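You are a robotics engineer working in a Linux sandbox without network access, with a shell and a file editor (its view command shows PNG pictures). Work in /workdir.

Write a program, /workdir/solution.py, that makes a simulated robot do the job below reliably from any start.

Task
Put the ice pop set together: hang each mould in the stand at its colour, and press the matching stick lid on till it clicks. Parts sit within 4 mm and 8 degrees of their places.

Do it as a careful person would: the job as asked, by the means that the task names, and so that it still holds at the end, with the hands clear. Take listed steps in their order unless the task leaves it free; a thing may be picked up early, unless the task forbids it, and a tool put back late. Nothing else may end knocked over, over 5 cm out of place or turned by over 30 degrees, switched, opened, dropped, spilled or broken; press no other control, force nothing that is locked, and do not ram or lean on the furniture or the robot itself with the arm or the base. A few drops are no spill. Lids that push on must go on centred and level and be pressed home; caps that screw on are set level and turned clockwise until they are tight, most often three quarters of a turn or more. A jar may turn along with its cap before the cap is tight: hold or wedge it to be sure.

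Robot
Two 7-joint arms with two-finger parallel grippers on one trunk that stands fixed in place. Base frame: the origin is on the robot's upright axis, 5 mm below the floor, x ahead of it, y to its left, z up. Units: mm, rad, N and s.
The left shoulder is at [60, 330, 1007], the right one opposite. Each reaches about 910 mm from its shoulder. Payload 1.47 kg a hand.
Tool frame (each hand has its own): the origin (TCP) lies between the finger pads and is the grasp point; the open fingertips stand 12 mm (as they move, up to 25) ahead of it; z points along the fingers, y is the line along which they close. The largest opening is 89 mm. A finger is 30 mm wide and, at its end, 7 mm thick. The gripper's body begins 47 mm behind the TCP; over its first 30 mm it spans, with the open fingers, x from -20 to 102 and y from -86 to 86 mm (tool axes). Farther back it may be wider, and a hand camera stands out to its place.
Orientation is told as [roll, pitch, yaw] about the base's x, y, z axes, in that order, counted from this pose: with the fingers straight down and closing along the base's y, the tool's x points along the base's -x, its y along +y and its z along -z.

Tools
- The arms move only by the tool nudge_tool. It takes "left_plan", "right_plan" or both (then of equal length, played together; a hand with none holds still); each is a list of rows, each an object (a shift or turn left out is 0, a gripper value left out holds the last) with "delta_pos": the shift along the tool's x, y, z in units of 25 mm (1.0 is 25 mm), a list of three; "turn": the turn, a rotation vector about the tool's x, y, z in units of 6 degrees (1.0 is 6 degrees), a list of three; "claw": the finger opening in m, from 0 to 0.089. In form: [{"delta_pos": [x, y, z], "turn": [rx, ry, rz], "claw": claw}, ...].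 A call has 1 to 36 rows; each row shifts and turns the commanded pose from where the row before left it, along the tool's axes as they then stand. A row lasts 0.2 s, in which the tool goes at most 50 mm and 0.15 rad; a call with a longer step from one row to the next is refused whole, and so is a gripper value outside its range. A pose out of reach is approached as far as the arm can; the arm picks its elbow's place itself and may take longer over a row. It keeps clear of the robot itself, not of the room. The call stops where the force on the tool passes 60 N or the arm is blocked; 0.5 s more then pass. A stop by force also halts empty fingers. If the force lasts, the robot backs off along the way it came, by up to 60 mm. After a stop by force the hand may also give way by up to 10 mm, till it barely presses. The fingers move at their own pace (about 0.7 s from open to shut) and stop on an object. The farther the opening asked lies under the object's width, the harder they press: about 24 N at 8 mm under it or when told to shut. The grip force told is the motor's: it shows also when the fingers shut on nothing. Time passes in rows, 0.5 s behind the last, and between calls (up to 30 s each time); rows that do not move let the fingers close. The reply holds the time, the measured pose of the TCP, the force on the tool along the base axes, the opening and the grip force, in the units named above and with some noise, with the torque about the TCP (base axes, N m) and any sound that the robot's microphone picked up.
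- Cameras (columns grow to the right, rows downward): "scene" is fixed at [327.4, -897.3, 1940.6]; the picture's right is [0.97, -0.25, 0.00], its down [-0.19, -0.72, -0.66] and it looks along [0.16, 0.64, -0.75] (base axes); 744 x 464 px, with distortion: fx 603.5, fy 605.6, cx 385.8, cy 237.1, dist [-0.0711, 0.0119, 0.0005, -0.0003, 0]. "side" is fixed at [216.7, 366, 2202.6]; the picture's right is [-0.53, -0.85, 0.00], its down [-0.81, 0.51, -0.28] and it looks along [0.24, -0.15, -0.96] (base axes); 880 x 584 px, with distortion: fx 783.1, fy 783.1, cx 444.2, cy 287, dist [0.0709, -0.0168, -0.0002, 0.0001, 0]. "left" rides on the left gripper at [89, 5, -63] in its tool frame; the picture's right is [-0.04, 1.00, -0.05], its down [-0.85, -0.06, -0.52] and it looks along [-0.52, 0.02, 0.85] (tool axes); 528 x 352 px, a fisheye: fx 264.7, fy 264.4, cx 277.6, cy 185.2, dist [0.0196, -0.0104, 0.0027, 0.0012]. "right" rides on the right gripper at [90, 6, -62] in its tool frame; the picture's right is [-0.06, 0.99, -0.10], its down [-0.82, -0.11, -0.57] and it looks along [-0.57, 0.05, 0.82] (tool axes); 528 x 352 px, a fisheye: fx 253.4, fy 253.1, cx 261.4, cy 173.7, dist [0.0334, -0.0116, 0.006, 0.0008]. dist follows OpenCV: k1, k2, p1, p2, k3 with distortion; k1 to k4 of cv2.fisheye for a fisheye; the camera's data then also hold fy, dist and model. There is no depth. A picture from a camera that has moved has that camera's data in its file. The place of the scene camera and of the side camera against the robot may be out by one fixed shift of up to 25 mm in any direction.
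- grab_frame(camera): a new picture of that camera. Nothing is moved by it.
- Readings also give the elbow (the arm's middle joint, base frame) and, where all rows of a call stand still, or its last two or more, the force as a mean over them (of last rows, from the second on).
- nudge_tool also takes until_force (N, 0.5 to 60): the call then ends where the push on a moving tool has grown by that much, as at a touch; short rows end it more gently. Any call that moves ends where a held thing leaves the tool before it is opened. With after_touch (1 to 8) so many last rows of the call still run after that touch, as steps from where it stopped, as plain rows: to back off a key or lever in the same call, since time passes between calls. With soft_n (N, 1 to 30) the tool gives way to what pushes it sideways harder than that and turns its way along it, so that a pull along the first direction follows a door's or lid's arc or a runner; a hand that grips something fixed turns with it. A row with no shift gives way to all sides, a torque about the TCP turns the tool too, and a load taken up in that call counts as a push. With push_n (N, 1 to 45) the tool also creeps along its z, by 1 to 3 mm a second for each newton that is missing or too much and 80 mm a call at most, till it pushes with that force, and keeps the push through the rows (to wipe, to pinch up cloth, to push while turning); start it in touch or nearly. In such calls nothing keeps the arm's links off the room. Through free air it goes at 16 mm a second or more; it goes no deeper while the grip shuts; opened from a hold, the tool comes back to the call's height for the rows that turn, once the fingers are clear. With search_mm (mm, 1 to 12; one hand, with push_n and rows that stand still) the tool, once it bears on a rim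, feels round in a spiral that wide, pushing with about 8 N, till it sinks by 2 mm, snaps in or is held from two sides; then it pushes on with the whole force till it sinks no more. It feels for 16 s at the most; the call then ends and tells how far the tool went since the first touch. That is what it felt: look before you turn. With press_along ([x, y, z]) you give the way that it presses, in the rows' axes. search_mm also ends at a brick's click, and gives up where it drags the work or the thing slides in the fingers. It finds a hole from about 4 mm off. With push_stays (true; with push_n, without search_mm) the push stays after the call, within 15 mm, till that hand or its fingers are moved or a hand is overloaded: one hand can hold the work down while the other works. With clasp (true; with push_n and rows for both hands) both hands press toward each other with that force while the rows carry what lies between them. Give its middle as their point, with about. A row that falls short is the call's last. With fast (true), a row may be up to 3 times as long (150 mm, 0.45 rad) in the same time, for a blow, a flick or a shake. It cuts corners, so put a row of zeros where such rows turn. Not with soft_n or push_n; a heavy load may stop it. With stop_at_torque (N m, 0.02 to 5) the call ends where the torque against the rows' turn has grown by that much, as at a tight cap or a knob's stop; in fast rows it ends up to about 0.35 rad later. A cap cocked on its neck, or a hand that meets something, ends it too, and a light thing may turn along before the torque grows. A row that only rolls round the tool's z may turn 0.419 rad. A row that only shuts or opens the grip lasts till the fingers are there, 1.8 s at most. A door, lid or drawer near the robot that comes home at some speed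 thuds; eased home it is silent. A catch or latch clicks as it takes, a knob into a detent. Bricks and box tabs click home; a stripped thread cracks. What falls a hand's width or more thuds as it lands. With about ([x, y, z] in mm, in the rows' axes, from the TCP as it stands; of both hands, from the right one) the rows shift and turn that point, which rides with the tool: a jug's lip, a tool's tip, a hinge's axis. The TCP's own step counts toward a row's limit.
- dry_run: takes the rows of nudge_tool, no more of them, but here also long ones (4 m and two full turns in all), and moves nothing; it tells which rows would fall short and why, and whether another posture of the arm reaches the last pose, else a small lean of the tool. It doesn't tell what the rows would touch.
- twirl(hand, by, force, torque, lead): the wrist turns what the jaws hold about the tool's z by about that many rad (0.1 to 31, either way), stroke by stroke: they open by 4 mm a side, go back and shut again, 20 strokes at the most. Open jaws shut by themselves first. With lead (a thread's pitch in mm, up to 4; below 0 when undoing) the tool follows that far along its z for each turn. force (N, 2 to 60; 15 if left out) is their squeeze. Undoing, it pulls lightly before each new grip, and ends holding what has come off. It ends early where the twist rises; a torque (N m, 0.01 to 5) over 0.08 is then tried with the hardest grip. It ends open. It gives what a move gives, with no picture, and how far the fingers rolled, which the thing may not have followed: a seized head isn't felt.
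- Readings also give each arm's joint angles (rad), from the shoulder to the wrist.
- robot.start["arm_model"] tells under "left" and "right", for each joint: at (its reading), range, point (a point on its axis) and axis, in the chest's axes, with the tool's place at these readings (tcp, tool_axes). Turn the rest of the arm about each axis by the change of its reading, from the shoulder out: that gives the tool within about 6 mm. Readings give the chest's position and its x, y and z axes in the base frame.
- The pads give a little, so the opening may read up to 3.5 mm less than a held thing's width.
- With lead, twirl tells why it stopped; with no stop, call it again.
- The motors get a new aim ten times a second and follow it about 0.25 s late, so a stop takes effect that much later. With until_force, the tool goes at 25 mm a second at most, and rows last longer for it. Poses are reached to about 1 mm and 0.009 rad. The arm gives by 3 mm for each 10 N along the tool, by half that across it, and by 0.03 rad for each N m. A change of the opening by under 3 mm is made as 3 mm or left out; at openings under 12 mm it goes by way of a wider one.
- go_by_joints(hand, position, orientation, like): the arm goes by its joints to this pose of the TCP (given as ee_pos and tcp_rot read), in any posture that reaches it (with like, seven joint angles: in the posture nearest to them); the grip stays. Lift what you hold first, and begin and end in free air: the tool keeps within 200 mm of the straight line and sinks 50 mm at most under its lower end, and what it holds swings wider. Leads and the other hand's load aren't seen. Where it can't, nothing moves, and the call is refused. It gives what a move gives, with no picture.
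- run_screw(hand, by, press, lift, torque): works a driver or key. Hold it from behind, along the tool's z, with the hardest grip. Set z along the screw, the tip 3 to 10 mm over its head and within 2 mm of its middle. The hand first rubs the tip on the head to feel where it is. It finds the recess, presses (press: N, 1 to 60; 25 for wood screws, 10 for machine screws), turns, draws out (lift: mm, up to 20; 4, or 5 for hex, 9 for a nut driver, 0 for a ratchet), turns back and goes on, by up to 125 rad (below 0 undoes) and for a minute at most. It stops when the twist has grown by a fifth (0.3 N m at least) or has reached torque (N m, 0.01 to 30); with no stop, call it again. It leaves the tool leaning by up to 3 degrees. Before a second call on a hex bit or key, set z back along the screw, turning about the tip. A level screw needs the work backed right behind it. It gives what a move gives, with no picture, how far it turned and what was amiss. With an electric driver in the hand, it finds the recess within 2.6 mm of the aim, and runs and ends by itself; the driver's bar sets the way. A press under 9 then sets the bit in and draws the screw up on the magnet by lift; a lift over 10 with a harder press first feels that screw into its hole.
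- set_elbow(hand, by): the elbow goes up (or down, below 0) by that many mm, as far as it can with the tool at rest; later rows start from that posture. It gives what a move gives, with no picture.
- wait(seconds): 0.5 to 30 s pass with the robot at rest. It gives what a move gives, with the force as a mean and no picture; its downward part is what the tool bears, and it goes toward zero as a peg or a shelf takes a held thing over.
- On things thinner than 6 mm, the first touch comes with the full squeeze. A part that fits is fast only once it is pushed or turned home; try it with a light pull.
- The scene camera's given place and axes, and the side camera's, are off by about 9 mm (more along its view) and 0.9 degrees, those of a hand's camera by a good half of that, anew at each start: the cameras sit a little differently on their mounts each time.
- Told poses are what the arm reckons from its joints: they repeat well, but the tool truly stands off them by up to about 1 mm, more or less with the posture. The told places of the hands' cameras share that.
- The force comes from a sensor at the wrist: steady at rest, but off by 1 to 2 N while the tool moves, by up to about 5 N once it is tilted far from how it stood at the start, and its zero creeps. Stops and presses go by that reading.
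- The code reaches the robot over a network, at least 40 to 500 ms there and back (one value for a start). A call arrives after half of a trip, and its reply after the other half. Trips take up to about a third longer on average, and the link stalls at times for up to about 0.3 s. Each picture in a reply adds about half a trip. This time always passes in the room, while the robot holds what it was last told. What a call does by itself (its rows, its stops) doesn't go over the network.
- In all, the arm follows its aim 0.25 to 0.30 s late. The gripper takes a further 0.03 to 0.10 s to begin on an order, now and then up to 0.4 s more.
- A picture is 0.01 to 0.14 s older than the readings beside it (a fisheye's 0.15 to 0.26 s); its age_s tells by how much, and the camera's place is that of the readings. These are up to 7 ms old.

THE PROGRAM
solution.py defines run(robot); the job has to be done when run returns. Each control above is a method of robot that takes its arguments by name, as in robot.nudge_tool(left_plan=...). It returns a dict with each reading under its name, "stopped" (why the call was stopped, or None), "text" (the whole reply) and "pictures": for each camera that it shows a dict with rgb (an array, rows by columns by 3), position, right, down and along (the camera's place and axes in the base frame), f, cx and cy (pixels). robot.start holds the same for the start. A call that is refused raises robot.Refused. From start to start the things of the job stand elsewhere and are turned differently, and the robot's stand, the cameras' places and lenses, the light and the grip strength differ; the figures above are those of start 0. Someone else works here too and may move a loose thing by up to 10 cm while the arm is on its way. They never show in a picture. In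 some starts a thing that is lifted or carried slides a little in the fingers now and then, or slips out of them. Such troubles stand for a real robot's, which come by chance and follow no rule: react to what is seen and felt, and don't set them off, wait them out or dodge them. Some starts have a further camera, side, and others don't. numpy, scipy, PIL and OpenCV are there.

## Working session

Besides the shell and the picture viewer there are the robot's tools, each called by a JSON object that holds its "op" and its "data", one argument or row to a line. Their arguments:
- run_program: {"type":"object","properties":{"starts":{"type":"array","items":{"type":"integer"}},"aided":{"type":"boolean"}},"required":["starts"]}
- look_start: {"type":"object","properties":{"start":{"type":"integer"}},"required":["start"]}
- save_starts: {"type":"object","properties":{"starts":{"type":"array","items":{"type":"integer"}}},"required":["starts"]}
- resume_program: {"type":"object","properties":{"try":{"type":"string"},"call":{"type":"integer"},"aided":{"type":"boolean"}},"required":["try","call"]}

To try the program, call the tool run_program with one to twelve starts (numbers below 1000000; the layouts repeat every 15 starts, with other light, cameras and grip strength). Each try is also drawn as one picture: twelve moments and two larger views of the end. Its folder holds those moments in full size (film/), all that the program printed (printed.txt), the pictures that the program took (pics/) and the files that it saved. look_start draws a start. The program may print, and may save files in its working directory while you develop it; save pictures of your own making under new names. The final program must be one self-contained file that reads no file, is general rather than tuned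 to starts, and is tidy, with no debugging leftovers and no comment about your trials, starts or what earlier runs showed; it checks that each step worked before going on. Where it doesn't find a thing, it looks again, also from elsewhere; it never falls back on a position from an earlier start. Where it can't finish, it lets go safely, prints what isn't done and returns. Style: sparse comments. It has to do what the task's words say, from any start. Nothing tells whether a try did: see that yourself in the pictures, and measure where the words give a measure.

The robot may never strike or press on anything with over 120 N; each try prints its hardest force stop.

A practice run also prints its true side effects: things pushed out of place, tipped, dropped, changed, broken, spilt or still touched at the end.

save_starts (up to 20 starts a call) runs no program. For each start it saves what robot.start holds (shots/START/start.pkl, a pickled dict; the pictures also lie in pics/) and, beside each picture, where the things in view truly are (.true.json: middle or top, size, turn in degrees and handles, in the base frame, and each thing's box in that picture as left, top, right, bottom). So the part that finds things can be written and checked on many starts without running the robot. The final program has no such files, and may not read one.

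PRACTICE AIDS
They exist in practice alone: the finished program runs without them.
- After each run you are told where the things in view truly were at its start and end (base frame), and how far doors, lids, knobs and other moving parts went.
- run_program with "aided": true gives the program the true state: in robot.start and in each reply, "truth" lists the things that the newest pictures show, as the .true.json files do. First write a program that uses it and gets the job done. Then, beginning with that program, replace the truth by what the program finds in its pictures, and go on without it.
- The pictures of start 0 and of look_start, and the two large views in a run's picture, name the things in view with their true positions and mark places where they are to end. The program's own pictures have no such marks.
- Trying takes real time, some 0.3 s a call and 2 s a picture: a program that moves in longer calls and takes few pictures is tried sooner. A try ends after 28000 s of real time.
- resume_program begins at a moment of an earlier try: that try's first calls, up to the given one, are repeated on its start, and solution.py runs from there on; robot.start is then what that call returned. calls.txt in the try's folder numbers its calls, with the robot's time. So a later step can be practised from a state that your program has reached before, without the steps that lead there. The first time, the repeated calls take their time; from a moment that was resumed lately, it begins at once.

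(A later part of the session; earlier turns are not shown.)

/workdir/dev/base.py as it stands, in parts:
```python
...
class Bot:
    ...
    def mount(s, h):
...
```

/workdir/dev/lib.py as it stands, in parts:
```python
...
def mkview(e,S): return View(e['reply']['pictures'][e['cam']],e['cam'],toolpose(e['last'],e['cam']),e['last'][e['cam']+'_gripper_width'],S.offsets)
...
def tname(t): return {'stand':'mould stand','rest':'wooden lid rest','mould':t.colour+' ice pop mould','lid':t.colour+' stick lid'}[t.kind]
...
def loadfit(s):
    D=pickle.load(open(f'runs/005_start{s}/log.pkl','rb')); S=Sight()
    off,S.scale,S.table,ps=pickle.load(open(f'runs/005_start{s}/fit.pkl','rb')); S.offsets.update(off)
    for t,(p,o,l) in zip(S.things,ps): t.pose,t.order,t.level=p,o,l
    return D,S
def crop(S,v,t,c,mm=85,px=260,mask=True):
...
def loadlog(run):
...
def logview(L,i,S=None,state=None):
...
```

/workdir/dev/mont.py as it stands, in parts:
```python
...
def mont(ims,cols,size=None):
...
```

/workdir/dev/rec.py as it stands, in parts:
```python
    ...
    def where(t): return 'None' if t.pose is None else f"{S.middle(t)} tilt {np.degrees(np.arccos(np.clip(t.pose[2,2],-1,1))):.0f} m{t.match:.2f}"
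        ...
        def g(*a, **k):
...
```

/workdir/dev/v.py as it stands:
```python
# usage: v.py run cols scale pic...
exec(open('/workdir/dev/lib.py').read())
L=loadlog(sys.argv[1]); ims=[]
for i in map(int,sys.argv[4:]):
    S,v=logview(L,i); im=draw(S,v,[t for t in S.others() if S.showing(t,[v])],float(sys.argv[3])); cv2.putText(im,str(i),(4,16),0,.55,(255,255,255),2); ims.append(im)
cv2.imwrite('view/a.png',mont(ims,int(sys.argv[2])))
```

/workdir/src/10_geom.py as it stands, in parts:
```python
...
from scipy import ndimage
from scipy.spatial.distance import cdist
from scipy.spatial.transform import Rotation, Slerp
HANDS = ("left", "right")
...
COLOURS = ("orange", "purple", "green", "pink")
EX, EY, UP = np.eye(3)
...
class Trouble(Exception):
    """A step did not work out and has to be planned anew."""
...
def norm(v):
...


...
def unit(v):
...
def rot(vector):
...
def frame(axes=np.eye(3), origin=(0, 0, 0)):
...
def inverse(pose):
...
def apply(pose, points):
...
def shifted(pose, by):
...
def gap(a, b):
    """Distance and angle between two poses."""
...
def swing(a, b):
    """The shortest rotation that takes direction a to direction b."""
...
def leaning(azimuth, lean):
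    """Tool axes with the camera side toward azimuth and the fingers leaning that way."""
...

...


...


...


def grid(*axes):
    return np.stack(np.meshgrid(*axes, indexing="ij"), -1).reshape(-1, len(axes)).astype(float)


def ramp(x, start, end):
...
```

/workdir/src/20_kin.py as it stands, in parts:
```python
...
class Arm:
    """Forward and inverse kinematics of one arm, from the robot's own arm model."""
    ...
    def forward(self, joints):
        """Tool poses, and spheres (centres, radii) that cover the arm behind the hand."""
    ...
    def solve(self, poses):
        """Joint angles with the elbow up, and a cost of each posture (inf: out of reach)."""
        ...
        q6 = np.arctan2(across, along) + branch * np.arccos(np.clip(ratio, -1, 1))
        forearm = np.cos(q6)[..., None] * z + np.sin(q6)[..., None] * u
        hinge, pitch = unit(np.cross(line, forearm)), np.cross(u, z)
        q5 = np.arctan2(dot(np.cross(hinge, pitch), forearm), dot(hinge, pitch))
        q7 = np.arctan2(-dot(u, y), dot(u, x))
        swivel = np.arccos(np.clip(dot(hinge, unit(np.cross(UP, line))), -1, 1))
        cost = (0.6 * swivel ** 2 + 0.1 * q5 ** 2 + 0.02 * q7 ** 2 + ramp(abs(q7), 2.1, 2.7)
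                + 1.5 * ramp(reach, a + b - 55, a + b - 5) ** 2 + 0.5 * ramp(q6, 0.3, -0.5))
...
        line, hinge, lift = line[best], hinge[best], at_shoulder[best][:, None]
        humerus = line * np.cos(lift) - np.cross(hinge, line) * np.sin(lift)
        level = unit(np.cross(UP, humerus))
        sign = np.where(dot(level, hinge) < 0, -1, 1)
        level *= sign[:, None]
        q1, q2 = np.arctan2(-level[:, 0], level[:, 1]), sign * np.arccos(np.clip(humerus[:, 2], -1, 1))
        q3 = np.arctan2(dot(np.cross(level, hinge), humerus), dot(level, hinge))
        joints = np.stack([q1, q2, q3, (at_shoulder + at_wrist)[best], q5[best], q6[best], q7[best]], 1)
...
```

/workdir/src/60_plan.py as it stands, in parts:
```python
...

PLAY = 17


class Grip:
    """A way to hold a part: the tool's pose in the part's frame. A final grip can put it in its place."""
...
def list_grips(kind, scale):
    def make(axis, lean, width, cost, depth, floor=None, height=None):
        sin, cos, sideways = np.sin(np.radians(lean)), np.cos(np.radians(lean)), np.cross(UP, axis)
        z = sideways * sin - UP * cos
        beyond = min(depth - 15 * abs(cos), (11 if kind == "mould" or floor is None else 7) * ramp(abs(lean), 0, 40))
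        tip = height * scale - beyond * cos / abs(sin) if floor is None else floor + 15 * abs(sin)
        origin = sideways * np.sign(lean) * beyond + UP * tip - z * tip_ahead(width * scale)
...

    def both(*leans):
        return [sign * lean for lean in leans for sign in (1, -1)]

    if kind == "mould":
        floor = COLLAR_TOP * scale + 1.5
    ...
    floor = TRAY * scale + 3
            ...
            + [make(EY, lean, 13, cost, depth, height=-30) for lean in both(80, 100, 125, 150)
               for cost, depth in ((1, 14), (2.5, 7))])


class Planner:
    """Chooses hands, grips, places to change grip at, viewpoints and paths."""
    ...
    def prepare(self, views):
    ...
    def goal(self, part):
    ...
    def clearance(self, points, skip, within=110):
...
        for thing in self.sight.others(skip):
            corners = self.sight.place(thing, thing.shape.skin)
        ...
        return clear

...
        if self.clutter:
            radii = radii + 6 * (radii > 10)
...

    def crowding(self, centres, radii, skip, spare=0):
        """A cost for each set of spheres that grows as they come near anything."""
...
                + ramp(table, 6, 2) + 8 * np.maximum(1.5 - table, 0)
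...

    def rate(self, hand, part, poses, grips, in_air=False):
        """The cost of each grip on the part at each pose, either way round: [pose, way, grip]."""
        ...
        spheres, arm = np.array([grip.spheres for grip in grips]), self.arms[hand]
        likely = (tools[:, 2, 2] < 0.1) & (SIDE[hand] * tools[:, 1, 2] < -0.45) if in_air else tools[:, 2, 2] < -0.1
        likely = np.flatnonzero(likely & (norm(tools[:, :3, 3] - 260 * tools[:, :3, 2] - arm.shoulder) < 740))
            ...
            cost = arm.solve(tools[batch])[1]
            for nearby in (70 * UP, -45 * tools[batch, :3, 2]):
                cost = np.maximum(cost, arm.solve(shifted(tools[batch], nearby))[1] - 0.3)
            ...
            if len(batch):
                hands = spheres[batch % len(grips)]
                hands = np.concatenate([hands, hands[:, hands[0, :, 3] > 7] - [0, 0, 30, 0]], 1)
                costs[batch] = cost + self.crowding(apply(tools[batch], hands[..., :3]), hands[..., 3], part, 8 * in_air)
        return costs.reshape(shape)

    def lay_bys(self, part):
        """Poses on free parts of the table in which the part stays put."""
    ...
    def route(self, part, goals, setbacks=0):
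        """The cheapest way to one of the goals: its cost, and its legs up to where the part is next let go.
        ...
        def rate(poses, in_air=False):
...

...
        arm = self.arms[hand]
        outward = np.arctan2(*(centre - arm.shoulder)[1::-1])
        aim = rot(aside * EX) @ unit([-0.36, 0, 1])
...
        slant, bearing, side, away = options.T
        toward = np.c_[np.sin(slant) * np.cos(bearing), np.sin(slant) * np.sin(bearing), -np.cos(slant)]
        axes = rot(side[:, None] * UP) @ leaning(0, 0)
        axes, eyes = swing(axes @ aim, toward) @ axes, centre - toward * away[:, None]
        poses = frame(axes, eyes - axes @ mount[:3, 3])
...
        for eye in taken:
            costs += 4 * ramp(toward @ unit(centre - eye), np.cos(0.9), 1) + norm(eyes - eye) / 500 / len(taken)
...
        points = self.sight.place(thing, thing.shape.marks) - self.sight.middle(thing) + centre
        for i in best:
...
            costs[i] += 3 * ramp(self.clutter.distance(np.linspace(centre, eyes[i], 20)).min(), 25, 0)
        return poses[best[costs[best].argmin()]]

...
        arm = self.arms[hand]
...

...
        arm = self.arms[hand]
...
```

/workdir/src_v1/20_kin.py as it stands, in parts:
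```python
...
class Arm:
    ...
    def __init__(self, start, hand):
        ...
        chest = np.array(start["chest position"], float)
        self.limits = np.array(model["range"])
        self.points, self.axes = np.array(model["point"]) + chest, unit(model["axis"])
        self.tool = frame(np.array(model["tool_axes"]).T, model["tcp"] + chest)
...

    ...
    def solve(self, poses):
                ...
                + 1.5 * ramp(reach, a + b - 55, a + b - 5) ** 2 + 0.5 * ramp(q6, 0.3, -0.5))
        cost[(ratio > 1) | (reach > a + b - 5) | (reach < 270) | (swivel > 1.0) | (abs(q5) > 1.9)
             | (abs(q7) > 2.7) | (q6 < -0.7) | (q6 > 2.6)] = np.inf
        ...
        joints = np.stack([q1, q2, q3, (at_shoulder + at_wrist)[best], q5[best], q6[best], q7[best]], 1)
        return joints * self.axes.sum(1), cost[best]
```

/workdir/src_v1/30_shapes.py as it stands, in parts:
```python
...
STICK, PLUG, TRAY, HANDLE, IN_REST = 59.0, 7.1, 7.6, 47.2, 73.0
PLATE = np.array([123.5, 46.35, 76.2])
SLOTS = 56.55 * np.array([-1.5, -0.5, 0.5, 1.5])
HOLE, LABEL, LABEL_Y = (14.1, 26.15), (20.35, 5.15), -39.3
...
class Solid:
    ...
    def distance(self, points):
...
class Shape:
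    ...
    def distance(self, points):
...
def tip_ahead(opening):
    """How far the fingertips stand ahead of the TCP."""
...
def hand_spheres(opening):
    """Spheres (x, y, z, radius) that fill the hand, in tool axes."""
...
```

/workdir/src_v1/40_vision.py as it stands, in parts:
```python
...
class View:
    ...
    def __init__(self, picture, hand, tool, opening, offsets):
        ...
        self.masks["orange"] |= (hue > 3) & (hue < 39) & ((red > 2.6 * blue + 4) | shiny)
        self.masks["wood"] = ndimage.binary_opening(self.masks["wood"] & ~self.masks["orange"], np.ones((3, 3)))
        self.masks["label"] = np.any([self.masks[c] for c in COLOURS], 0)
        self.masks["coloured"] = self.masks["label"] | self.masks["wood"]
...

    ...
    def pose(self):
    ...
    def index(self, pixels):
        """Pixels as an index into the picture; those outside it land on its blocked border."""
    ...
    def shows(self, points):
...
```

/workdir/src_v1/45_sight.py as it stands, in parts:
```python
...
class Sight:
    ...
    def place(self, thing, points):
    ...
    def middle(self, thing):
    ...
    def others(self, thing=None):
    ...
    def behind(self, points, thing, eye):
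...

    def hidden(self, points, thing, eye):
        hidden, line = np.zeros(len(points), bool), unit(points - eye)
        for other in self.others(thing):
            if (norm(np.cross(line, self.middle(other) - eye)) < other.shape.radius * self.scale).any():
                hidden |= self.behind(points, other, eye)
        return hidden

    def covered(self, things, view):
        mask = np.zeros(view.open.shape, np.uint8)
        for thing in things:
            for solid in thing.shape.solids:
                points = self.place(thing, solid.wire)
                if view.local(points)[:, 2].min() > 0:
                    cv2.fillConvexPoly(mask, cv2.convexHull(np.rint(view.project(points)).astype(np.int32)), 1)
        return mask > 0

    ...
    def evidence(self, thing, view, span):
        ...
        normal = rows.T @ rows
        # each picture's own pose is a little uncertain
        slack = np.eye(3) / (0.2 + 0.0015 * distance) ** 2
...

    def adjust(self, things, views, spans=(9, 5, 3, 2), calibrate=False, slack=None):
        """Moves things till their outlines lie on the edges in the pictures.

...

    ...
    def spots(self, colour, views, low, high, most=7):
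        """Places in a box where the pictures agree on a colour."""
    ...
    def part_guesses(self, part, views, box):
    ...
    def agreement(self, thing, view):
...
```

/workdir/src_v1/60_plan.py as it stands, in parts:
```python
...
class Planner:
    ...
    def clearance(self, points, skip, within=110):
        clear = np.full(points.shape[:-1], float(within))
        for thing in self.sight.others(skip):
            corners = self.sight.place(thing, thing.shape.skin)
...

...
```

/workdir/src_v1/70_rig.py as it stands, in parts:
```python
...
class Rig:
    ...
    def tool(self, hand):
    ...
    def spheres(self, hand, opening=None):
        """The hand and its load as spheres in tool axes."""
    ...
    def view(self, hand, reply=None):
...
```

```bash
cd /workdir && cp -r src src_v1 && python3 - <<'EOF'
import re
p='src/60_plan.py'; s=open(p).read()

old=s[s.index('    def crowding('):s.index('    def rate(')]
new='''    def margins(self, centres, radii, skip, within):
        """How far each set of spheres stays from the things of the job, the table and the clutter."""
        margins = np.full((3, len(centres)), 999.0)
        if self.clutter:
            radii = radii + 6 * (radii > 10)
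            margins[0] = (self.clearance(centres, skip, within + 30) - radii).min(-1, initial=99, where=radii < 45)
            margins[1] = (centres[..., 2] - radii).min(-1) - self.sight.table
            margins[2] = (self.clutter.distance(centres) - radii).min(-1)
        return margins

    def crowding(self, centres, radii, skip, spare=0):
        """A cost for each set of spheres that grows as they come near anything."""
        things, table, clutter = self.margins(centres, radii, skip, spare + 20) - spare
        return (3 * ramp(things, 7, 1) ** 2 + 3 * np.maximum(1 - things, 0)
                + ramp(table, 6, 2) + 8 * np.maximum(1.5 - table, 0)
                + 2 * ramp(clutter, 25, 0) ** 2 + 0.3 * np.maximum(-clutter, 0))

'''
s=s.replace(old,new)
s=s.replace('''        clear = np.full(points.shape[:-1], float(within))
        for thing in self.sight.others(skip):''','''        clear = np.full(points.shape[:-1], 130.0)
        for thing in self.sight.others(skip):''')

old=s[s.index('    def viewpoint('):]
new='''    def viewpoint(self, hand, mount, spheres, other, thing, centre, distance, taken, aside):
        """A tool pose, clear of the other arm's spheres, from which the camera sees a place well and from a new side."""
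        arm = self.arms[hand]
        outward = np.arctan2(*(centre - arm.shoulder)[1::-1])
        aim = rot(aside * EX) @ unit([-0.36, 0, 1])
        options = grid(np.radians([8, 25, 42, 55, 66]), outward + np.radians(np.arange(0, 360, 30)),
                       outward + np.array([-1.2, -0.6, 0, 0.6, 1.2]), distance * np.array([1, 1.3, 1.7, 2.3]))
        slant, bearing, side, away = options.T
        toward = np.c_[np.sin(slant) * np.cos(bearing), np.sin(slant) * np.sin(bearing), -np.cos(slant)]
        axes = rot(side[:, None] * UP) @ leaning(0, 0)
        axes, eyes = swing(axes @ aim, toward) @ axes, centre - toward * away[:, None]
        poses = frame(axes, eyes - axes @ mount[:3, 3])
        joints, costs = arm.solve(poses)
        costs = 1.5 * costs + 3 * away / distance + 0.3 * slant ** 2
        for eye in taken:
            costs += 4 * ramp(toward @ unit(centre - eye), np.cos(0.9), 1) + norm(eyes - eye) / 500 / len(taken)
        best = np.argsort(costs)[:400]
        _, limbs, girth = arm.forward(joints[best])
        centres, radii = np.concatenate([apply(poses[best], spheres[:, :3]), limbs], 1), np.r_[spheres[:, 3], girth]
        costs[best] += self.crowding(centres, radii, None, 30) + 20 * ramp(apart(centres, radii, other), 70, 0) ** 2
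        best = best[np.argsort(costs[best])[:80]]
        points = self.sight.place(thing, thing.shape.marks) - self.sight.middle(thing) + centre
        for i in best:
            costs[i] += 6 * (self.sight.hidden(points, thing, eyes[i]) | screened(points, other, eyes[i])).mean()
            costs[i] += 3 * ramp(self.clutter.distance(np.linspace(centre, eyes[i], 20)).min(), 25, 0)
        return poses[best[costs[best].argmin()]]

    def raised(self, hand, pose, level):
        """A pose lifted toward a level as far as the arm reaches, and drawn inward only if need be."""
        arm = self.arms[hand]
        inward = unit((arm.shoulder - pose[:3, 3]) * [1, 1, 0])
        share, back = grid([1, 0.8, 0.6, 0.4, 0.2, 0], [0, 0.2, 0.5]).T
        poses = shifted(pose, max(level - pose[2, 3], 0) * share[:, None] * (UP + back[:, None] * inward))
        return poses[np.isfinite(arm.solve(poses)[1]).argmax()]

    def crossing(self, hand, ends, tuck):
        """Poses between two others, at least as high as these, along which the joints turn evenly."""
        arm = self.arms[hand]
        first, last = arm.solve(ends)[0]
        t = np.linspace(0, 1, 3 + int(norm(last - first) / 0.04))[:, None]
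        poses = arm.forward(first + (last - first) * t)[0]
        poses = shifted(poses, np.c_[1 - t, t] @ (ends - poses[[0, -1]])[:, :3, 3])
        poses = shifted(poses, tuck * np.sin(np.pi * t) * unit(arm.shoulder - poses[:, :3, 3]))
        poses[:, 2, 3] = np.maximum(poses[:, 2, 3], np.c_[1 - t, t] @ ends[:, 2, 3])
        poses[[0, -1]] = ends
        return poses

    def path(self, hand, tool, target, spheres, load, other):
        """Three legs of tool poses (up, across, down) to a target, clear of things and of the other arm's spheres."""
        arm = self.arms[hand]
        if np.isinf(arm.solve(target[None])[1][0]):
            raise Trouble("a pose is out of reach")
        low, high = sorted((tool[2, 3], target[2, 3]))
        levels = np.unique(np.minimum([low, low + 50, low + 100, high + 20, high + 70, high + 140, 1160], 1200))
        best = None
        for tuck, level in itertools.product((0, 70, 160), levels):
            vias = np.array([self.raised(hand, end, level) for end in (tool, target)])
            legs = [straight(tool, vias[0]), self.crossing(hand, vias, tuck), straight(vias[1], target)]
            poses = np.concatenate(legs)
            joints, strain = arm.solve(poses)
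            _, limbs, girth = arm.forward(joints)
            centres, radii = np.concatenate([apply(poses, spheres[:, :3]), limbs], 1), np.r_[spheres[:, 3], girth]
            things, table, clutter = self.margins(centres, radii, load, 45)
            risk = (ramp(things, 45, 10) ** 2 + 3 * np.maximum(10 - np.minimum(things, table), 0)
                    + 2 * ramp(clutter, 50, 0) ** 2 + 0.5 * np.maximum(-clutter, 0)
                    + 10 * ramp(apart(centres, radii, other), 40, -20) ** 2 + 0.5 * np.isinf(strain))
            lengths = norm(np.diff(centres[:, :len(spheres)], axis=0)).max(1)
            cost = lengths @ (risk[1:] + 0.05)
            if best is None or cost < best[0]:
                best = cost, legs, things
            if cost < 0.05 * lengths.sum() + 8:
                break
        if best[2].min() < min(best[2][0], best[2][-1], 3) - 3:
            raise Trouble(f"there is no clear way for the {hand} hand")
        return best[1]


'''
s=s.replace(old,new)
open(p,'w').write(s)

p='src/10_geom.py'; s=open(p).read()
s=s.replace('''def grid(*axes):''','''def straight(a, b):
    """Poses along the line from a to the place of b."""
    way = b[:3, 3] - a[:3, 3]
    return shifted(a, np.linspace(0 * way, way, 2 + int(norm(way) / 20)))


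def apart(centres, radii, spheres):
    """The least gap between each set of spheres and some others."""
    gaps = (cdist(centres.reshape(-1, 3), spheres[:, :3]) - spheres[:, 3]).min(1)
    return (gaps.reshape(len(centres), -1) - radii).min(1)


def screened(points, spheres, eye):
    """Which points are hidden from the eye by spheres."""
    along = unit(points - eye) @ (spheres[:, :3] - eye).T
    hit = norm(spheres[:, :3] - eye) ** 2 - along ** 2 < spheres[:, 3] ** 2
    return (hit & (along > 0) & (along < norm(points - eye)[:, None] + spheres[:, 3])).any(1)


def grid(*axes):''')
open(p,'w').write(s)

p='src/20_kin.py'; s=open(p).read()
old=s[s.index('        cost[(ratio > 1)'):s.index('        line, hinge, lift')]
new='''        excess = np.max([ratio - 1, (reach - a - b + 5) / 100, (270 - reach) / 100, swivel - 1.0, abs(q5) - 1.9,
                         abs(q7) - 2.7, -0.7 - q6, q6 - 2.6], 0)
        best = np.arange(len(poses)), (cost + (excess > 0) * (100 + 20 * excess)).argmin(1)
'''
s=s.replace(old,new).replace("return joints * self.axes.sum(1), cost[best]","return joints * self.axes.sum(1), np.where(excess[best] > 0, np.inf, cost[best])")
s=s.replace('''        self.limits = np.array(model["range"])\n''','')
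open(p,'w').write(s)
EOF
cat > dev/t.py <<'EOF'
exec(open('/workdir/dev/lib.py').read())
L=loadlog('006'); print(L['start']['arm_model']['left']['range'])
arms={h:Arm(L['start'],h) for h in HANDS}
S0,_=logview(L,19); V=[logview(L,i,S0)[1] for i in range(1,13)]; P=Planner(S0,arms); P.prepare(V)
worst=[]; t0=time.time()
for i in range(19,len(L['pics'])):
    a,b=L['pics'][i-1],L['pics'][i]
    if a['hand']!=b['hand'] or gap(a['tool'],b['tool'])[0]<100: continue
    S,_=logview(L,i); P.sight=S; sp=hand_spheres(a['opening']); load=None
    if a['by']=='inspect':
        if b['by']!='inspect': continue
        load=min(S.things[2:],key=lambda t:norm(S.middle(t)-a['tool'][:3,3])); m=apply(inverse(a['tool'])@load.pose,load.shape.marks*S.scale); sp=np.r_[sp,np.c_[m,np.full(len(m),3)]]
    elif a['by']!='picture': continue
    try: legs=P.path(a['hand'],a['tool'],b['tool'],sp,load,np.array([[0,0,0,1.]]))
    except Trouble as e: print(i,e); continue
    ps=np.concatenate(legs); m=P.margins(apply(ps,sp[:,:3]),sp[:,3],load,60)
    if load or m[0].min()<45 or m[2].min()<30: print(i,load,'min',m.min(1),'ends',m[0,[0,-1]],'across',m[0,len(legs[0]):-len(legs[2])].min().round(),'z',np.r_[ps[0,2,3],legs[1][[0,-1],2,3],ps[-1,2,3]].round(),'inf',np.isinf(arms[a['hand']].solve(ps)[1]).sum())
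print(time.time()-t0)
EOF
export OMP_NUM_THREADS=1; python3 dev/t.py
```

```text
[[-3.05433, 3.05433], [-2.02458, 2.05949], [-3.05433, 3.05433], [-0.05236, 3.15905], [-3.05433, 3.05433], [-1.65806, 3.10669], [-3.05433, 3.05433]]
22 purple mould min [19.74 37.25 72.95] ends [73.07 19.74] across 40.0 z [866. 941. 941. 921.] inf 0
27 green mould min [23.28 37.21 67.74] ends [87.48 23.28] across 40.0 z [867. 945. 945. 925.] inf 0
35 orange mould min [21.8  36.37 91.  ] ends [45.54 21.8 ] across 49.0 z [865. 965. 965. 923.] inf 0
40 pink mould min [20.94 36.96 84.21] ends [51.98 20.94] across 39.0 z [866. 942. 942. 922.] inf 0
50 purple lid min [ 22.76 111.83  62.41] ends [47.83 22.76] across 52.0 z [948. 986. 986. 936.] inf 0
54 purple lid min [19.2  15.48 36.82] ends [19.2 42.4] across 88.0 z [ 927. 1067. 1067.  819.] inf 0
57 None min [ 42.6  130.38  60.56] ends [42.6  73.06] across 43.0 z [902. 902. 922. 922.] inf 0
58 None min [-4.23 53.44 40.65] ends [73.06 -4.23] across 32.0 z [922. 922. 860. 810.] inf 0
63 purple lid min [ 24.84 100.73  44.34] ends [41.75 24.84] across 44.0 z [870. 960. 960. 940.] inf 0
68 purple lid min [20.82 34.49 57.3 ] ends [20.82 43.35] across 40.0 z [940. 960. 960. 806.] inf 0
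73 orange lid min [ 23.52 112.23  64.51] ends [48.07 23.52] across 51.0 z [949. 987. 987. 937.] inf 0
75 None min [ -0.68 186.85 175.23] ends [-0.02 88.  ] across 88.0 z [ 944. 1117. 1117.  977.] inf 0
76 there is no clear way for the right hand
77 there is no clear way for the right hand
78 None min [ -0.99 232.1  168.63] ends [-0.02 88.  ] across 79.0 z [1084. 1200. 1200.  992.] inf 0
79 there is no clear way for the right hand
83 None min [ 22.4   43.09 261.1 ] ends [87.68 22.4 ] across 22.0 z [899. 899. 801. 801.] inf 0
85 orange lid min [ 21.2   85.15 120.89] ends [22.67 21.2 ] across 40.0 z [856. 958. 958. 938.] inf 0
88 None min [ -0.7  123.85 163.58] ends [-0.7  86.92] across 88.0 z [ 948. 1160. 1160.  884.] inf 0
89 there is no clear way for the left hand
93 None min [ 10.24  45.62 207.2 ] ends [88.   10.24] across 10.0 z [867. 867. 802. 802.] inf 0
95 green lid min [ 20.46  37.55 118.46] ends [26.73 20.46] across 61.0 z [ 809. 1008. 1008.  938.] inf 0
97 None min [ -1.19 156.1  164.14] ends [-1.19 39.85] across 88.0 z [ 919. 1076. 1076.  936.] inf 0
98 None min [ -1.55 124.17 208.25] ends [-1.19 74.64] across 43.0 z [ 936. 1006. 1006.  885.] inf 0
99 there is no clear way for the right hand
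100 None min [ -1.19 227.77 169.37] ends [-1.19 88.  ] across 88.0 z [1084. 1200. 1200.  992.] inf 0
101 there is no clear way for the right hand
102 None min [ -4.03 233.66 181.12] ends [-1.19 88.  ] across 59.0 z [ 998. 1098. 1098. 1096.] inf 0
110 None min [ -1.19 359.91 289.46] ends [-1.19 88.  ] across 65.0 z [1120. 1200. 1200. 1125.] inf 0
111 None min [ -1.19 333.17  85.08] ends [-1.19 88.  ] across 47.0 z [1125. 1195. 1195. 1095.] inf 0
112 None min [ -1.19 333.17  85.08] ends [-1.19 88.  ] across 32.0 z [1095. 1145. 1145. 1116.] inf 0
113 None min [ -1.19 340.08  88.17] ends [-1.19 88.  ] across 21.0 z [1116. 1152. 1152. 1102.] inf 0
114 None min [ -1.19 340.08 174.49] ends [-1.19 88.  ] across 74.0 z [1102. 1200. 1200. 1131.] inf 0
115 None min [ -1.19 173.59 194.97] ends [-1.19 88.  ] across 46.0 z [1131. 1200. 1200.  934.] inf 0
117 None min [ -3.68 124.1  285.16] ends [-1.19 52.99] across 88.0 z [ 921. 1160. 1160.  884.] inf 0
118 None min [-11.75  47.1  247.78] ends [ -1.19 -11.75] across 88.0 z [ 884. 1160. 1160.  807.] inf 0
123 green lid min [ 19.58  37.26 140.93] ends [36.73 19.58] across 39.0 z [809. 956. 956. 936.] inf 0
125 None min [ -0.79 162.64 200.1 ] ends [-0.79 43.97] across 88.0 z [ 926. 1078. 1078.  938.] inf 0
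126 a pose is out of reach
127 None min [ -0.79 120.43 155.22] ends [-0.79 88.  ] across 40.0 z [884. 956. 956. 936.] inf 7
133 pink lid min [ 12.08  74.   142.36] ends [12.08 24.91] across 52.0 z [ 901. 1001. 1001.  941.] inf 0
136 pink lid min [-15.14   0.52 149.87] ends [-15.01  88.  ] across 62.0 z [ 885. 1025. 1025.  823.] inf 0
140 None min [  0.26  60.91 135.96] ends [88.    0.26] across 88.0 z [ 921. 1160. 1160.  813.] inf 0
144 pink lid min [46.65 31.3  84.66] ends [67.49 67.68] across 47.0 z [901. 901. 892. 792.] inf 0
150 pink lid min [ 22.07  36.93 153.13] ends [88.   22.07] across 53.0 z [ 810. 1010. 1010.  940.] inf 0
153 None min [ 41.54 137.78  65.88] ends [41.54 66.29] across 48.0 z [891. 926. 926. 906.] inf 0
154 None min [ 25.9  105.89  55.45] ends [66.29 25.9 ] across 39.0 z [906. 929. 929. 879.] inf 0
155 None min [ 8.08 56.3  36.46] ends [25.9   8.08] across 51.0 z [879. 949. 949. 809.] inf 0
160 purple lid min [ 23.17 111.79 216.88] ends [88.   23.17] across 23.0 z [1002. 1002.  940.  940.] inf 0
10.789843797683716
```

```bash
cd /workdir && python3 - <<'EOF'
p='src/60_plan.py'; s=open(p).read()
s=s.replace('''        if np.isinf(arm.solve(target[None])[1][0]):
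            raise Trouble("a pose is out of reach")
''','')
s=s.replace('''                hands = spheres[batch % len(grips)]
                hands = np.concatenate([hands, hands[:, hands[0, :, 3] > 7] - [0, 0, 30, 0]], 1)
''','''                hands = spheres[batch % len(grips)]
''')
s=s.replace('''        likely = (tools[:, 2, 2] < 0.1)''','''        bulk = spheres[:, spheres[0, :, 3] > 7]
        spheres = np.concatenate([spheres, *(bulk - [0, 0, back, 0] for back in (STANDOFF / 2, STANDOFF))], 1)
        likely = (tools[:, 2, 2] < 0.1)''')
s=s.replace("for nearby in (70 * UP, -45 * tools[batch, :3, 2]):","for nearby in (80 * UP, -STANDOFF * tools[batch, :3, 2]):")
s=s.replace("PLAY = 17\n","PLAY, STANDOFF = 17, 50\n")
open(p,'w').write(s)
EOF
cat > dev/t.py <<'EOF'
exec(open('/workdir/dev/lib.py').read())
def gname(g): return ('F' if abs(g.pose[0,1])>.5 else 'E' if g.final else 'T' if g.width>40 else 'S')+str(int(round(g.lean*np.sign(g.pose[2,0]+1e-6))))
L=loadlog('006')
arms={h:Arm(L['start'],h) for h in HANDS}
S0,_=logview(L,19); V=[logview(L,i,S0)[1] for i in range(1,13)]; P=Planner(S0,arms); P.prepare(V)
for i in (59,156):
    S,_=logview(L,i); P.sight=S; t=S.lids['purple']; G=P.grips['lid']; t0=time.time()
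    c,legs=P.route(t,P.goal(t)[None]); print(c,[(l[0],gname(l[1]),l[4]) for l in legs],time.time()-t0)
    for h in HANDS:
        r=P.rate(h,t,t.pose[None],G)[0].min(0); print(h,[(gname(G[k]),round(float(r[k]),1)) for k in np.argsort(r)[:8]])
    print(P.lay_bys(t)[::16,:3,3])
EOF
export OMP_NUM_THREADS=1; python3 dev/t.py; python3 dev/v.py 006 3 0.9 57 58 62 154 155 156
```

```text
37.56082826222357 [('right', 'E-50', 'goal')] 2.458670139312744
left [('F-40', 326.3), ('F40', 364.7), ('F-70', inf), ('F-90', inf), ('F-60', inf), ('F-50', inf), ('F-30', inf), ('F-80', inf)]
right [('E-70', 31.2), ('E70', 31.4), ('E-70', 31.4), ('E70', 31.6), ('E-80', 33.1), ('E-60', 33.3), ('E80', 33.5), ('E-40', 34.0)]
[[640.   260.   745.99]
 [780.   200.   745.99]
 [760.    80.   745.99]
 [740.   -40.   745.99]]
19.696470636868078 [('left', 'S-80', 'air'), ('right', 'F30', 'goal')] 2.488708972930908
left [('S-80', 11.6), ('S80', 11.8), ('S-100', 19.2), ('S100', 19.7), ('E-60', 32.3), ('E60', 32.3), ('E-60', 32.8), ('E60', 32.8)]
right [('F-90', inf), ('F-80', inf), ('F-70', inf), ('F-60', inf), ('F-50', inf), ('F-40', inf), ('F-30', inf), ('F-20', inf)]
[[ 560.    -40.    745.99]
 [ 680.      0.    745.99]
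 [ 760.    140.    745.99]
 [ 740.    260.    745.99]
 [ 720.   -120.    745.99]]
```

View /workdir/view/a.png

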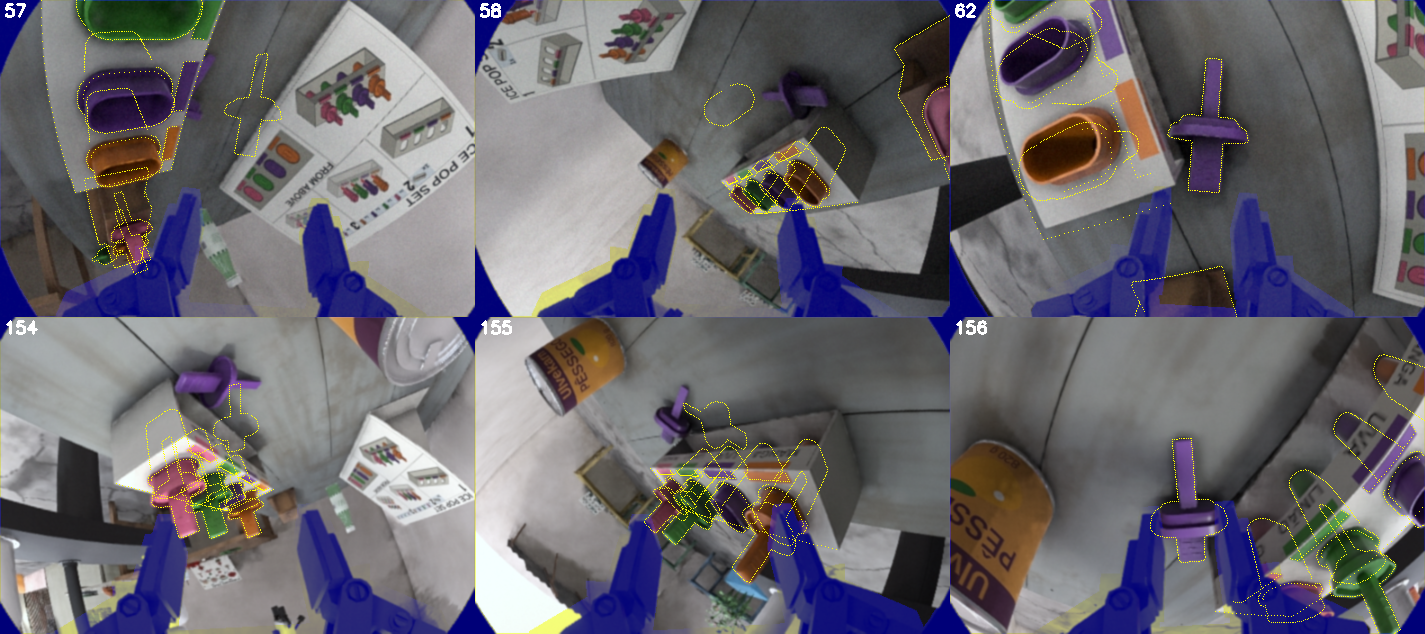

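```bash
cd /workdir && python3 - <<'EOF'
p='src/60_plan.py'; s=open(p).read()
s=s.replace('''    def both(*leans):
        return [sign * lean for lean in leans for sign in (1, -1)]
''','''    def by_rim(axis, side):
        width = (PLUG + TRAY) * scale
        origin = EY * (11.5 * scale + 17.5) + side * (tip_ahead(width) - 6)
        return Grip(frame(np.stack([np.cross(side, axis), axis, -side], 1), origin), width, 3)

    def both(*values):
        return [sign * value for value in values for sign in (1, -1)]
''')
s=s.replace('''               for cost, depth in ((1, 14), (2.5, 7))])''','''               for cost, depth in ((1, 14), (2.5, 7))]
            + [by_rim(axis, side) for axis in both(UP) for side in both(EX)])''')
open(p,'w').write(s)

p='src/45_sight.py'; s=open(p).read()
old=s[s.index('    def hidden('):s.index('    def covered(')]
new='''    def hidden(self, points, thing, eye):
        """Which points lie behind another thing, or in front of something of their own colour."""
        hidden, line = np.zeros(len(points), bool), unit(points - eye)
        for other in self.others(thing):
            if (norm(np.cross(line, self.middle(other) - eye)) < other.shape.radius * self.scale).any():
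                hidden |= self.behind(eye + 2000 * line if other.colour == thing.colour else points, other, eye)
                if other.kind == "stand" and thing.colour in COLOURS:
                    local = apply(inverse(other.pose), np.r_[points, [eye]]) / self.scale - PLATE[2] * UP
                    onto = local[-1] + (local[:-1] - local[-1]) * local[-1, 2] / (local[-1, 2] - local[:-1, 2:] + 1e-9)
                    label = SLOTS[other.order.index(thing.colour)], LABEL_Y
                    hidden |= (abs(onto[:, :2] - label) < np.add(LABEL, 2)).all(1)
        return hidden

'''
s=s.replace(old,new)
old=s[s.index("        # each picture's own pose"):s.index('    def adjust(')]
new='''        # one picture tells only so much, least of all about distance and about tilt toward the camera
        line, radius = unit(self.middle(thing) - view.eye), thing.shape.radius
        along = np.outer(line, line)
        across = np.eye(3) - along
        slack = block_diag(across / (0.2 + 0.0015 * distance) ** 2 + along * (radius / distance / 1.5) ** 2,
                           across * (radius / 2.5) ** 2 + along * (radius / 0.5) ** 2)
        return normal - normal[:, :6] @ np.linalg.solve(normal[:6, :6] + slack, normal[:6]), tally

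'''
s=s.replace(old,new)
open(p,'w').write(s)

p='src/10_geom.py'; s=open(p).read()
s=s.replace("from scipy.spatial.distance","from scipy.linalg import block_diag\nfrom scipy.spatial.distance")
open(p,'w').write(s)
EOF
cat dev/t_vis.py; export OMP_NUM_THREADS=1; (python3 dev/t_vis.py 105 106 107 108 109 110 > /tmp/a.txt 2>&1 & python3 dev/t_vis.py 111 112 113 116 118 119 > /tmp/b.txt 2>&1; wait); cat /tmp/a.txt /tmp/b.txt | cut -c1-220
```

```text
exec(open('/workdir/dev/lib.py').read())
for s in sys.argv[1:]:
    D=pickle.load(open(f'runs/005_start{s}/log.pkl','rb')); T=D['truth']; S=Sight(); t0=time.time()
    V=[mkview(e,S) for e in D['log'] if e['tag']=='survey']; t1=time.time()
    box=(400,-700,715),(1050,750,875)
    for t in S.things:
        if t is S.lids['orange']: S.adjust([t for t in S.things if t.match>0.3],V,(6,4,3,2),calibrate=True)
        f=S.find(t,V,box); t.pose,t.match,t.order=f.pose,f.match,f.order
        if t.kind=='mould' and t.pose is not None and t.pose[2,2]>0.98: t.base=0
        if t is S.stand:
            S.table=t.pose[2,3]; m=t.match; S.adjust([t],V,(8,6,4,3,2),calibrate=True); t.match=m
    t4=time.time(); th=S.things
    m0=[t.match for t in th]
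    good=[t for t in th if t.match>0.35]
    S.adjust(good,V,(5,4,3,2,2),calibrate=True); t5=time.time()
    m1=[t.match for t in th]
    V2=[mkview(e,S) for e in D['log'] if e['cam'] and e['tag']!='survey']
    S.adjust(good,V+V2,(4,3,2,2),calibrate=True)
    dz=S.table-T['mould stand']['foot_top_z'][0]
    print('==',s,np.diff([t0,t1,t4,t5]),'dz',round(dz,1),np.array(m0),np.array(m1))
    for t,m in zip(th,m0):
        e=terr(S,t,T)
        if e is not None: e[2]-=dz
        if e is None or abs(e).max()>2.5: print('  ',t,round(m,2),round(t.match,2),e)
    pickle.dump((S.offsets,S.scale,S.table,[(t.pose,t.order,t.base) for t in th]),open(f'runs/005_start{s}/fit.pkl','wb'))
    cv2.imwrite('view/a.png',mont([draw(S,v,th) for v in [V[4],V[10],V[11]]+V2[:2]+V2[-4:]],3))
== 105 [ 0.65 23.48  0.92] dz 1.3 [0.93 0.75 0.9  0.91 0.96 0.81 0.79 0.92 0.91 0.91] [0.93 0.9  0.9  0.91 0.96 0.81 0.76 0.92 0.91 0.89]
== 106 [ 0.62 22.28  0.93] dz 0.8 [0.9  0.71 0.8  0.89 0.76 0.95 0.73 0.66 0.9  0.93] [0.9  0.89 0.83 0.89 0.76 0.95 0.72 0.82 0.85 0.92]
   orange lid 0.73 0.73 [ 1.45  0.25 -3.69 -1.73  0.56]
== 107 [ 0.62 20.18  0.82] dz 0.3 [0.96 0.83 0.91 0.92 0.94 0.93 0.67 0.9  0.91 0.82] [0.96 0.95 0.9  0.93 0.94 0.92 0.72 0.89 0.86 0.83]
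== 108 [ 0.54 22.97  0.78] dz 2.1 [0.96 0.98 0.88 0.92 0.83 0.89 0.8  0.94 0.9  0.92] [0.96 0.98 0.9  0.93 0.83 0.89 0.87 0.94 0.9  0.92]
   green lid 0.9 0.91 [ 0.22  0.53  0.43 73.49  0.76]
== 109 [ 0.58 23.31  0.89] dz -1.2 [0.93 0.86 0.92 0.89 0.96 0.92 0.77 0.92 0.92 0.91] [0.93 0.94 0.93 0.89 0.96 0.93 0.76 0.9  0.9  0.91]
== 110 [ 0.61 28.69  0.85] dz 0.1 [0.86 0.79 0.86 0.94 0.86 0.92 0.67 0.86 0.86 0.84] [0.86 0.85 0.86 0.94 0.86 0.92 0.73 0.85 0.86 0.84]
   orange lid 0.67 0.65 [-0.38 -0.26 -2.33  3.74  0.36]
== 111 [ 0.66 24.6   0.85] dz 1.6 [0.96 0.7  0.88 0.9  0.96 0.94 0.77 0.91 0.89 0.91] [0.96 0.84 0.88 0.9  0.96 0.94 0.77 0.92 0.88 0.9 ]
== 112 [ 0.63 27.54  0.92] dz 2.9 [0.92 0.69 0.91 0.93 0.96 0.95 0.71 0.92 0.8  0.83] [0.92 0.85 0.91 0.93 0.95 0.95 0.71 0.93 0.81 0.79]
== 113 [ 0.57 23.89  0.86] dz 1.5 [0.85 0.81 0.51 0.87 0.84 0.94 0.6  0.89 0.92 0.9 ] [0.85 0.91 0.5  0.89 0.86 0.94 0.61 0.91 0.92 0.87]
   orange mould 0.51 0.38 [ 142.49 -633.86    0.37  -31.19    0.01]
   orange lid 0.6 0.54 [-141.13  634.69  -12.1    33.29   10.15]
== 116 [ 0.55 24.74  0.97] dz 1.2 [0.91 0.74 0.91 0.95 0.92 0.96 0.72 0.91 0.87 0.82] [0.91 0.88 0.9  0.95 0.92 0.96 0.72 0.91 0.88 0.82]
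== 118 [ 0.58 31.31  1.  ] dz 3.6 [0.67 0.52 0.78 0.67 0.82 0.86 0.56 0.91 0.7  0.77] [0.97 0.9  0.95 0.95 0.93 0.96 0.62 0.91 0.89 0.9 ]
== 119 [ 0.6  23.25  0.86] dz -0.5 [0.92 0.9  0.86 0.93 0.94 0.95 0.88 0.9  0.88 0.89] [0.92 0.94 0.85 0.93 0.94 0.95 0.86 0.91 0.88 0.91]
```

```bash
cd /workdir && cat > dev/t.py <<'EOF'
exec(open('/workdir/dev/lib.py').read())
D,S=loadfit(113); T=D['truth']; V=[mkview(e,S) for e in D['log'] if e['tag']=='survey']
box=(400,-700,715),(1050,750,875)
m,l=S.moulds['orange'],S.lids['orange']; m.pose=l.pose=None
print(T[tname(m)],T[tname(l)]); print(S.spots('orange',V,*box))
for g,near in S.part_guesses(m,V,box):
    S.adjust([g],near,(9,5,3,2)); print(S.middle(g),round(g.pose[2,2],2),round(g.match,2),round(g.share,2))
c=np.array(T[tname(m)]['centre']); m.pose=frame(rot(np.radians(T[tname(m)]['yaw'])*UP),[*c[:2],S.table]); S.adjust([m],V,(3,2)); print(m.match)
vs=sorted([v for v in V if v.shows(c[None])[0]],key=lambda v:norm(v.eye-c))[:6]
cv2.imwrite('view/a.png',mont([crop(S,v,m,c) for v in vs],3))
EOF
export OMP_NUM_THREADS=1; python3 dev/t.py
```

```text
{'name': 'orange ice pop mould', 'centre': [556.0, 591.0, 773.0], 'size': [35.0, 60.0, 86.0], 'yaw': -28.0, 'tilt': 0, 'foot_top_z': [730.0, 817.0]} {'name': 'orange stick lid', 'centre': [698.0, -43.0, 797.0], 'size': [36.0, 61.0, 107.0], 'yaw': 119.0, 'tilt': 0, 'foot_top_z': [743.0, 851.0]}
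[[696. -44. 811.]
 [552. 588. 787.]
 [960. 100. 787.]
 [952. 276. 819.]
 [760. 260. 803.]
 [696. 540. 851.]]
[692.54 -42.59 792.75] -1.0 0.26 0.29
[696.47 -45.38 796.93] -0.98 0.32 0.35
[698.3  -45.31 788.2 ] 1.0 0.41 0.43
[695.1  -48.98 793.02] -0.99 0.26 0.29
[701.37 -46.04 793.66] -0.98 0.26 0.29
[699.21 -43.82 788.43] 1.0 0.47 0.5
[553.   594.72 777.41] -0.99 0.46 0.49
[555.51 597.72 779.36] -0.96 0.38 0.42
[554.94 591.27 790.07] -1.0 0.33 0.36
[553.64 594.37 772.8 ] 0.99 0.58 0.63
[553.79 591.92 781.69] -0.99 0.3 0.33
[554.31 589.83 784.04] -0.99 0.29 0.32
[555.16 590.38 776.22] 1.0 0.58 0.62
[975.69 103.45 764.42] -0.96 0.16 0.18
[974.21 104.11 775.22] -0.55 0.08 0.09
[967.09 104.56 786.66] -0.8 0.11 0.13
[976.2  106.65 769.45] 0.94 0.13 0.15
[976.42 103.29 762.7 ] -0.97 0.14 0.15
[971.12 101.33 770.67] -0.92 0.08 0.1
[974.43 102.87 794.38] 1.0 0.17 0.19
[953.18 270.15 814.03] -0.77 0.02 0.04
[958.71 288.71 809.62] -0.65 0.04 0.05
[956.72 277.66 825.2 ] -0.67 0.06 0.07
[950.12 271.97 811.53] 0.78 0.03 0.04
[944.65 267.78 812.67] -0.89 0.05 0.06
[952.27 270.9  813.24] -0.8 0.02 0.03
[965.74 285.64 826.39] 0.99 0.05 0.06
[782.33 263.14 796.82] -0.91 0.0 0.02
[783.22 260.23 803.85] -0.94 0.0 0.02
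[781.43 262.96 791.01] 0.91 0.0 0.02
[776.87 262.89 797.56] -0.92 0.0 0.02
[782.32 263.8  797.75] -0.91 0.0 0.02
[778.89 256.99 791.02] 1.0 0.0 0.01
0.6148712751111408
```

View /workdir/view/a.png

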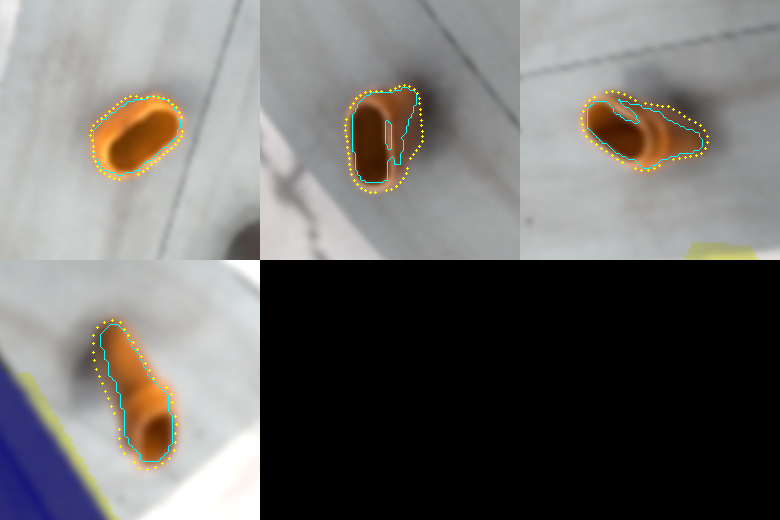

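```bash
cd /workdir && python3 - <<'EOF'
p='src/40_vision.py'; s=open(p).read()
s=s.replace('''        self.masks["wood"] = ndimage.binary_opening(self.masks["wood"] & ~self.masks["orange"], np.ones((3, 3)))
''','''        # pale orange looks like wood, but only fringes an orange part
        broad = ndimage.maximum_filter(ndimage.minimum_filter(self.masks["wood"] & ~self.masks["orange"], 7), 15)
        fringe = ndimage.maximum_filter(ndimage.minimum_filter(self.masks["orange"], 2), 11) & ~broad
        self.masks["orange"] |= self.masks["wood"] & (self.saturation > 0.26) & fringe
        self.masks["wood"] = ndimage.binary_opening(self.masks["wood"] & ~self.masks["orange"], np.ones((3, 3)))
''')
open(p,'w').write(s)
EOF
export OMP_NUM_THREADS=1; (python3 dev/t_vis.py 105 106 107 108 109 110 > /tmp/a.txt 2>&1 & python3 dev/t_vis.py 111 112 113 116 118 119 > /tmp/b.txt 2>&1; wait); cat /tmp/a.txt /tmp/b.txt | cut -c1-100
```

```text
== 105 [ 0.66 23.28  0.85] dz 1.4 [0.95 0.73 0.96 0.91 0.96 0.85 0.73 0.92 0.91 0.9 ] [0.95 0.88 0.9
== 106 [ 0.62 21.5   0.83] dz 0.8 [0.91 0.7  0.94 0.87 0.76 0.94 0.69 0.76 0.9  0.93] [0.91 0.88 0.9
   orange lid 0.69 0.66 [ 1.3   0.22 -3.26 -1.27  0.85]
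== 107 [ 0.56 19.01  0.8 ] dz 0.1 [0.97 0.8  0.94 0.91 0.94 0.93 0.62 0.9  0.92 0.84] [0.97 0.91 0.9
== 108 [ 0.54 20.17  0.72] dz 2.0 [0.97 0.98 0.92 0.92 0.83 0.89 0.82 0.93 0.9  0.92] [0.97 0.98 0.9
   green lid 0.9 0.91 [ 0.21  0.54  0.47 73.46  0.74]
== 109 [ 0.56 18.78  0.85] dz -1.1 [0.95 0.86 0.94 0.9  0.95 0.93 0.74 0.93 0.92 0.92] [0.95 0.93 0.
== 110 [ 0.56 23.15  0.72] dz -0.1 [0.87 0.78 0.97 0.93 0.86 0.92 0.62 0.88 0.86 0.85] [0.88 0.84 0.
   orange lid 0.62 0.56 [-0.25 -0.39 -2.28  2.84  1.45]
== 111 [ 0.67 23.06  0.81] dz 1.4 [0.97 0.69 0.96 0.9  0.96 0.94 0.68 0.92 0.88 0.91] [0.97 0.83 0.9
== 112 [ 0.62 24.83  0.88] dz 3.0 [0.93 0.68 0.97 0.93 0.96 0.95 0.65 0.92 0.82 0.82] [0.94 0.84 0.9
== 113 [ 0.59 21.79  0.81] dz 1.3 [0.87 0.75 0.92 0.89 0.86 0.94 0.75 0.89 0.92 0.9 ] [0.87 0.88 0.9
== 116 [ 0.53 21.71  0.85] dz 1.0 [0.92 0.71 0.96 0.95 0.92 0.96 0.63 0.9  0.87 0.82] [0.92 0.85 0.9
== 118 [ 0.55 24.4   0.89] dz 3.7 [0.68 0.48 0.79 0.66 0.82 0.86 0.46 0.88 0.66 0.76] [0.97 0.86 0.9
== 119 [ 0.58 19.07  0.79] dz -0.7 [0.94 0.9  0.95 0.92 0.94 0.95 0.8  0.91 0.88 0.9 ] [0.94 0.94 0.
```

```bash
cd /workdir && cat > dev/t.py <<'EOF'
exec(open('/workdir/dev/lib.py').read())
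ims=[]
for s in (110,116,107):
    D,S=loadfit(s); V=[mkview(e,S) for e in D['log'] if e['cam']]
    m=S.lids['orange']; c=S.middle(m)
    vs=sorted([v for v in V if v.shows(c[None])[0]],key=lambda v:norm(v.eye-c))
    for v in [vs[k] for k in (0,1,3,5,7,9)]:
        im=crop(S,v,m,c,75,230); cv2.putText(im,f'{norm(v.eye-c):.0f} {S.agreement(m,v):.2f}',(4,14),0,.5,(255,255,255),1); ims.append(im)
cv2.imwrite('view/a.png',mont(ims,6))
EOF
sed -i 's/t.pose,t.order,t.level=p,o,l/t.pose,t.order,t.base=p,o,l/' dev/lib.py; export OMP_NUM_THREADS=1; python3 dev/t.py
```

```text
(no output)
```

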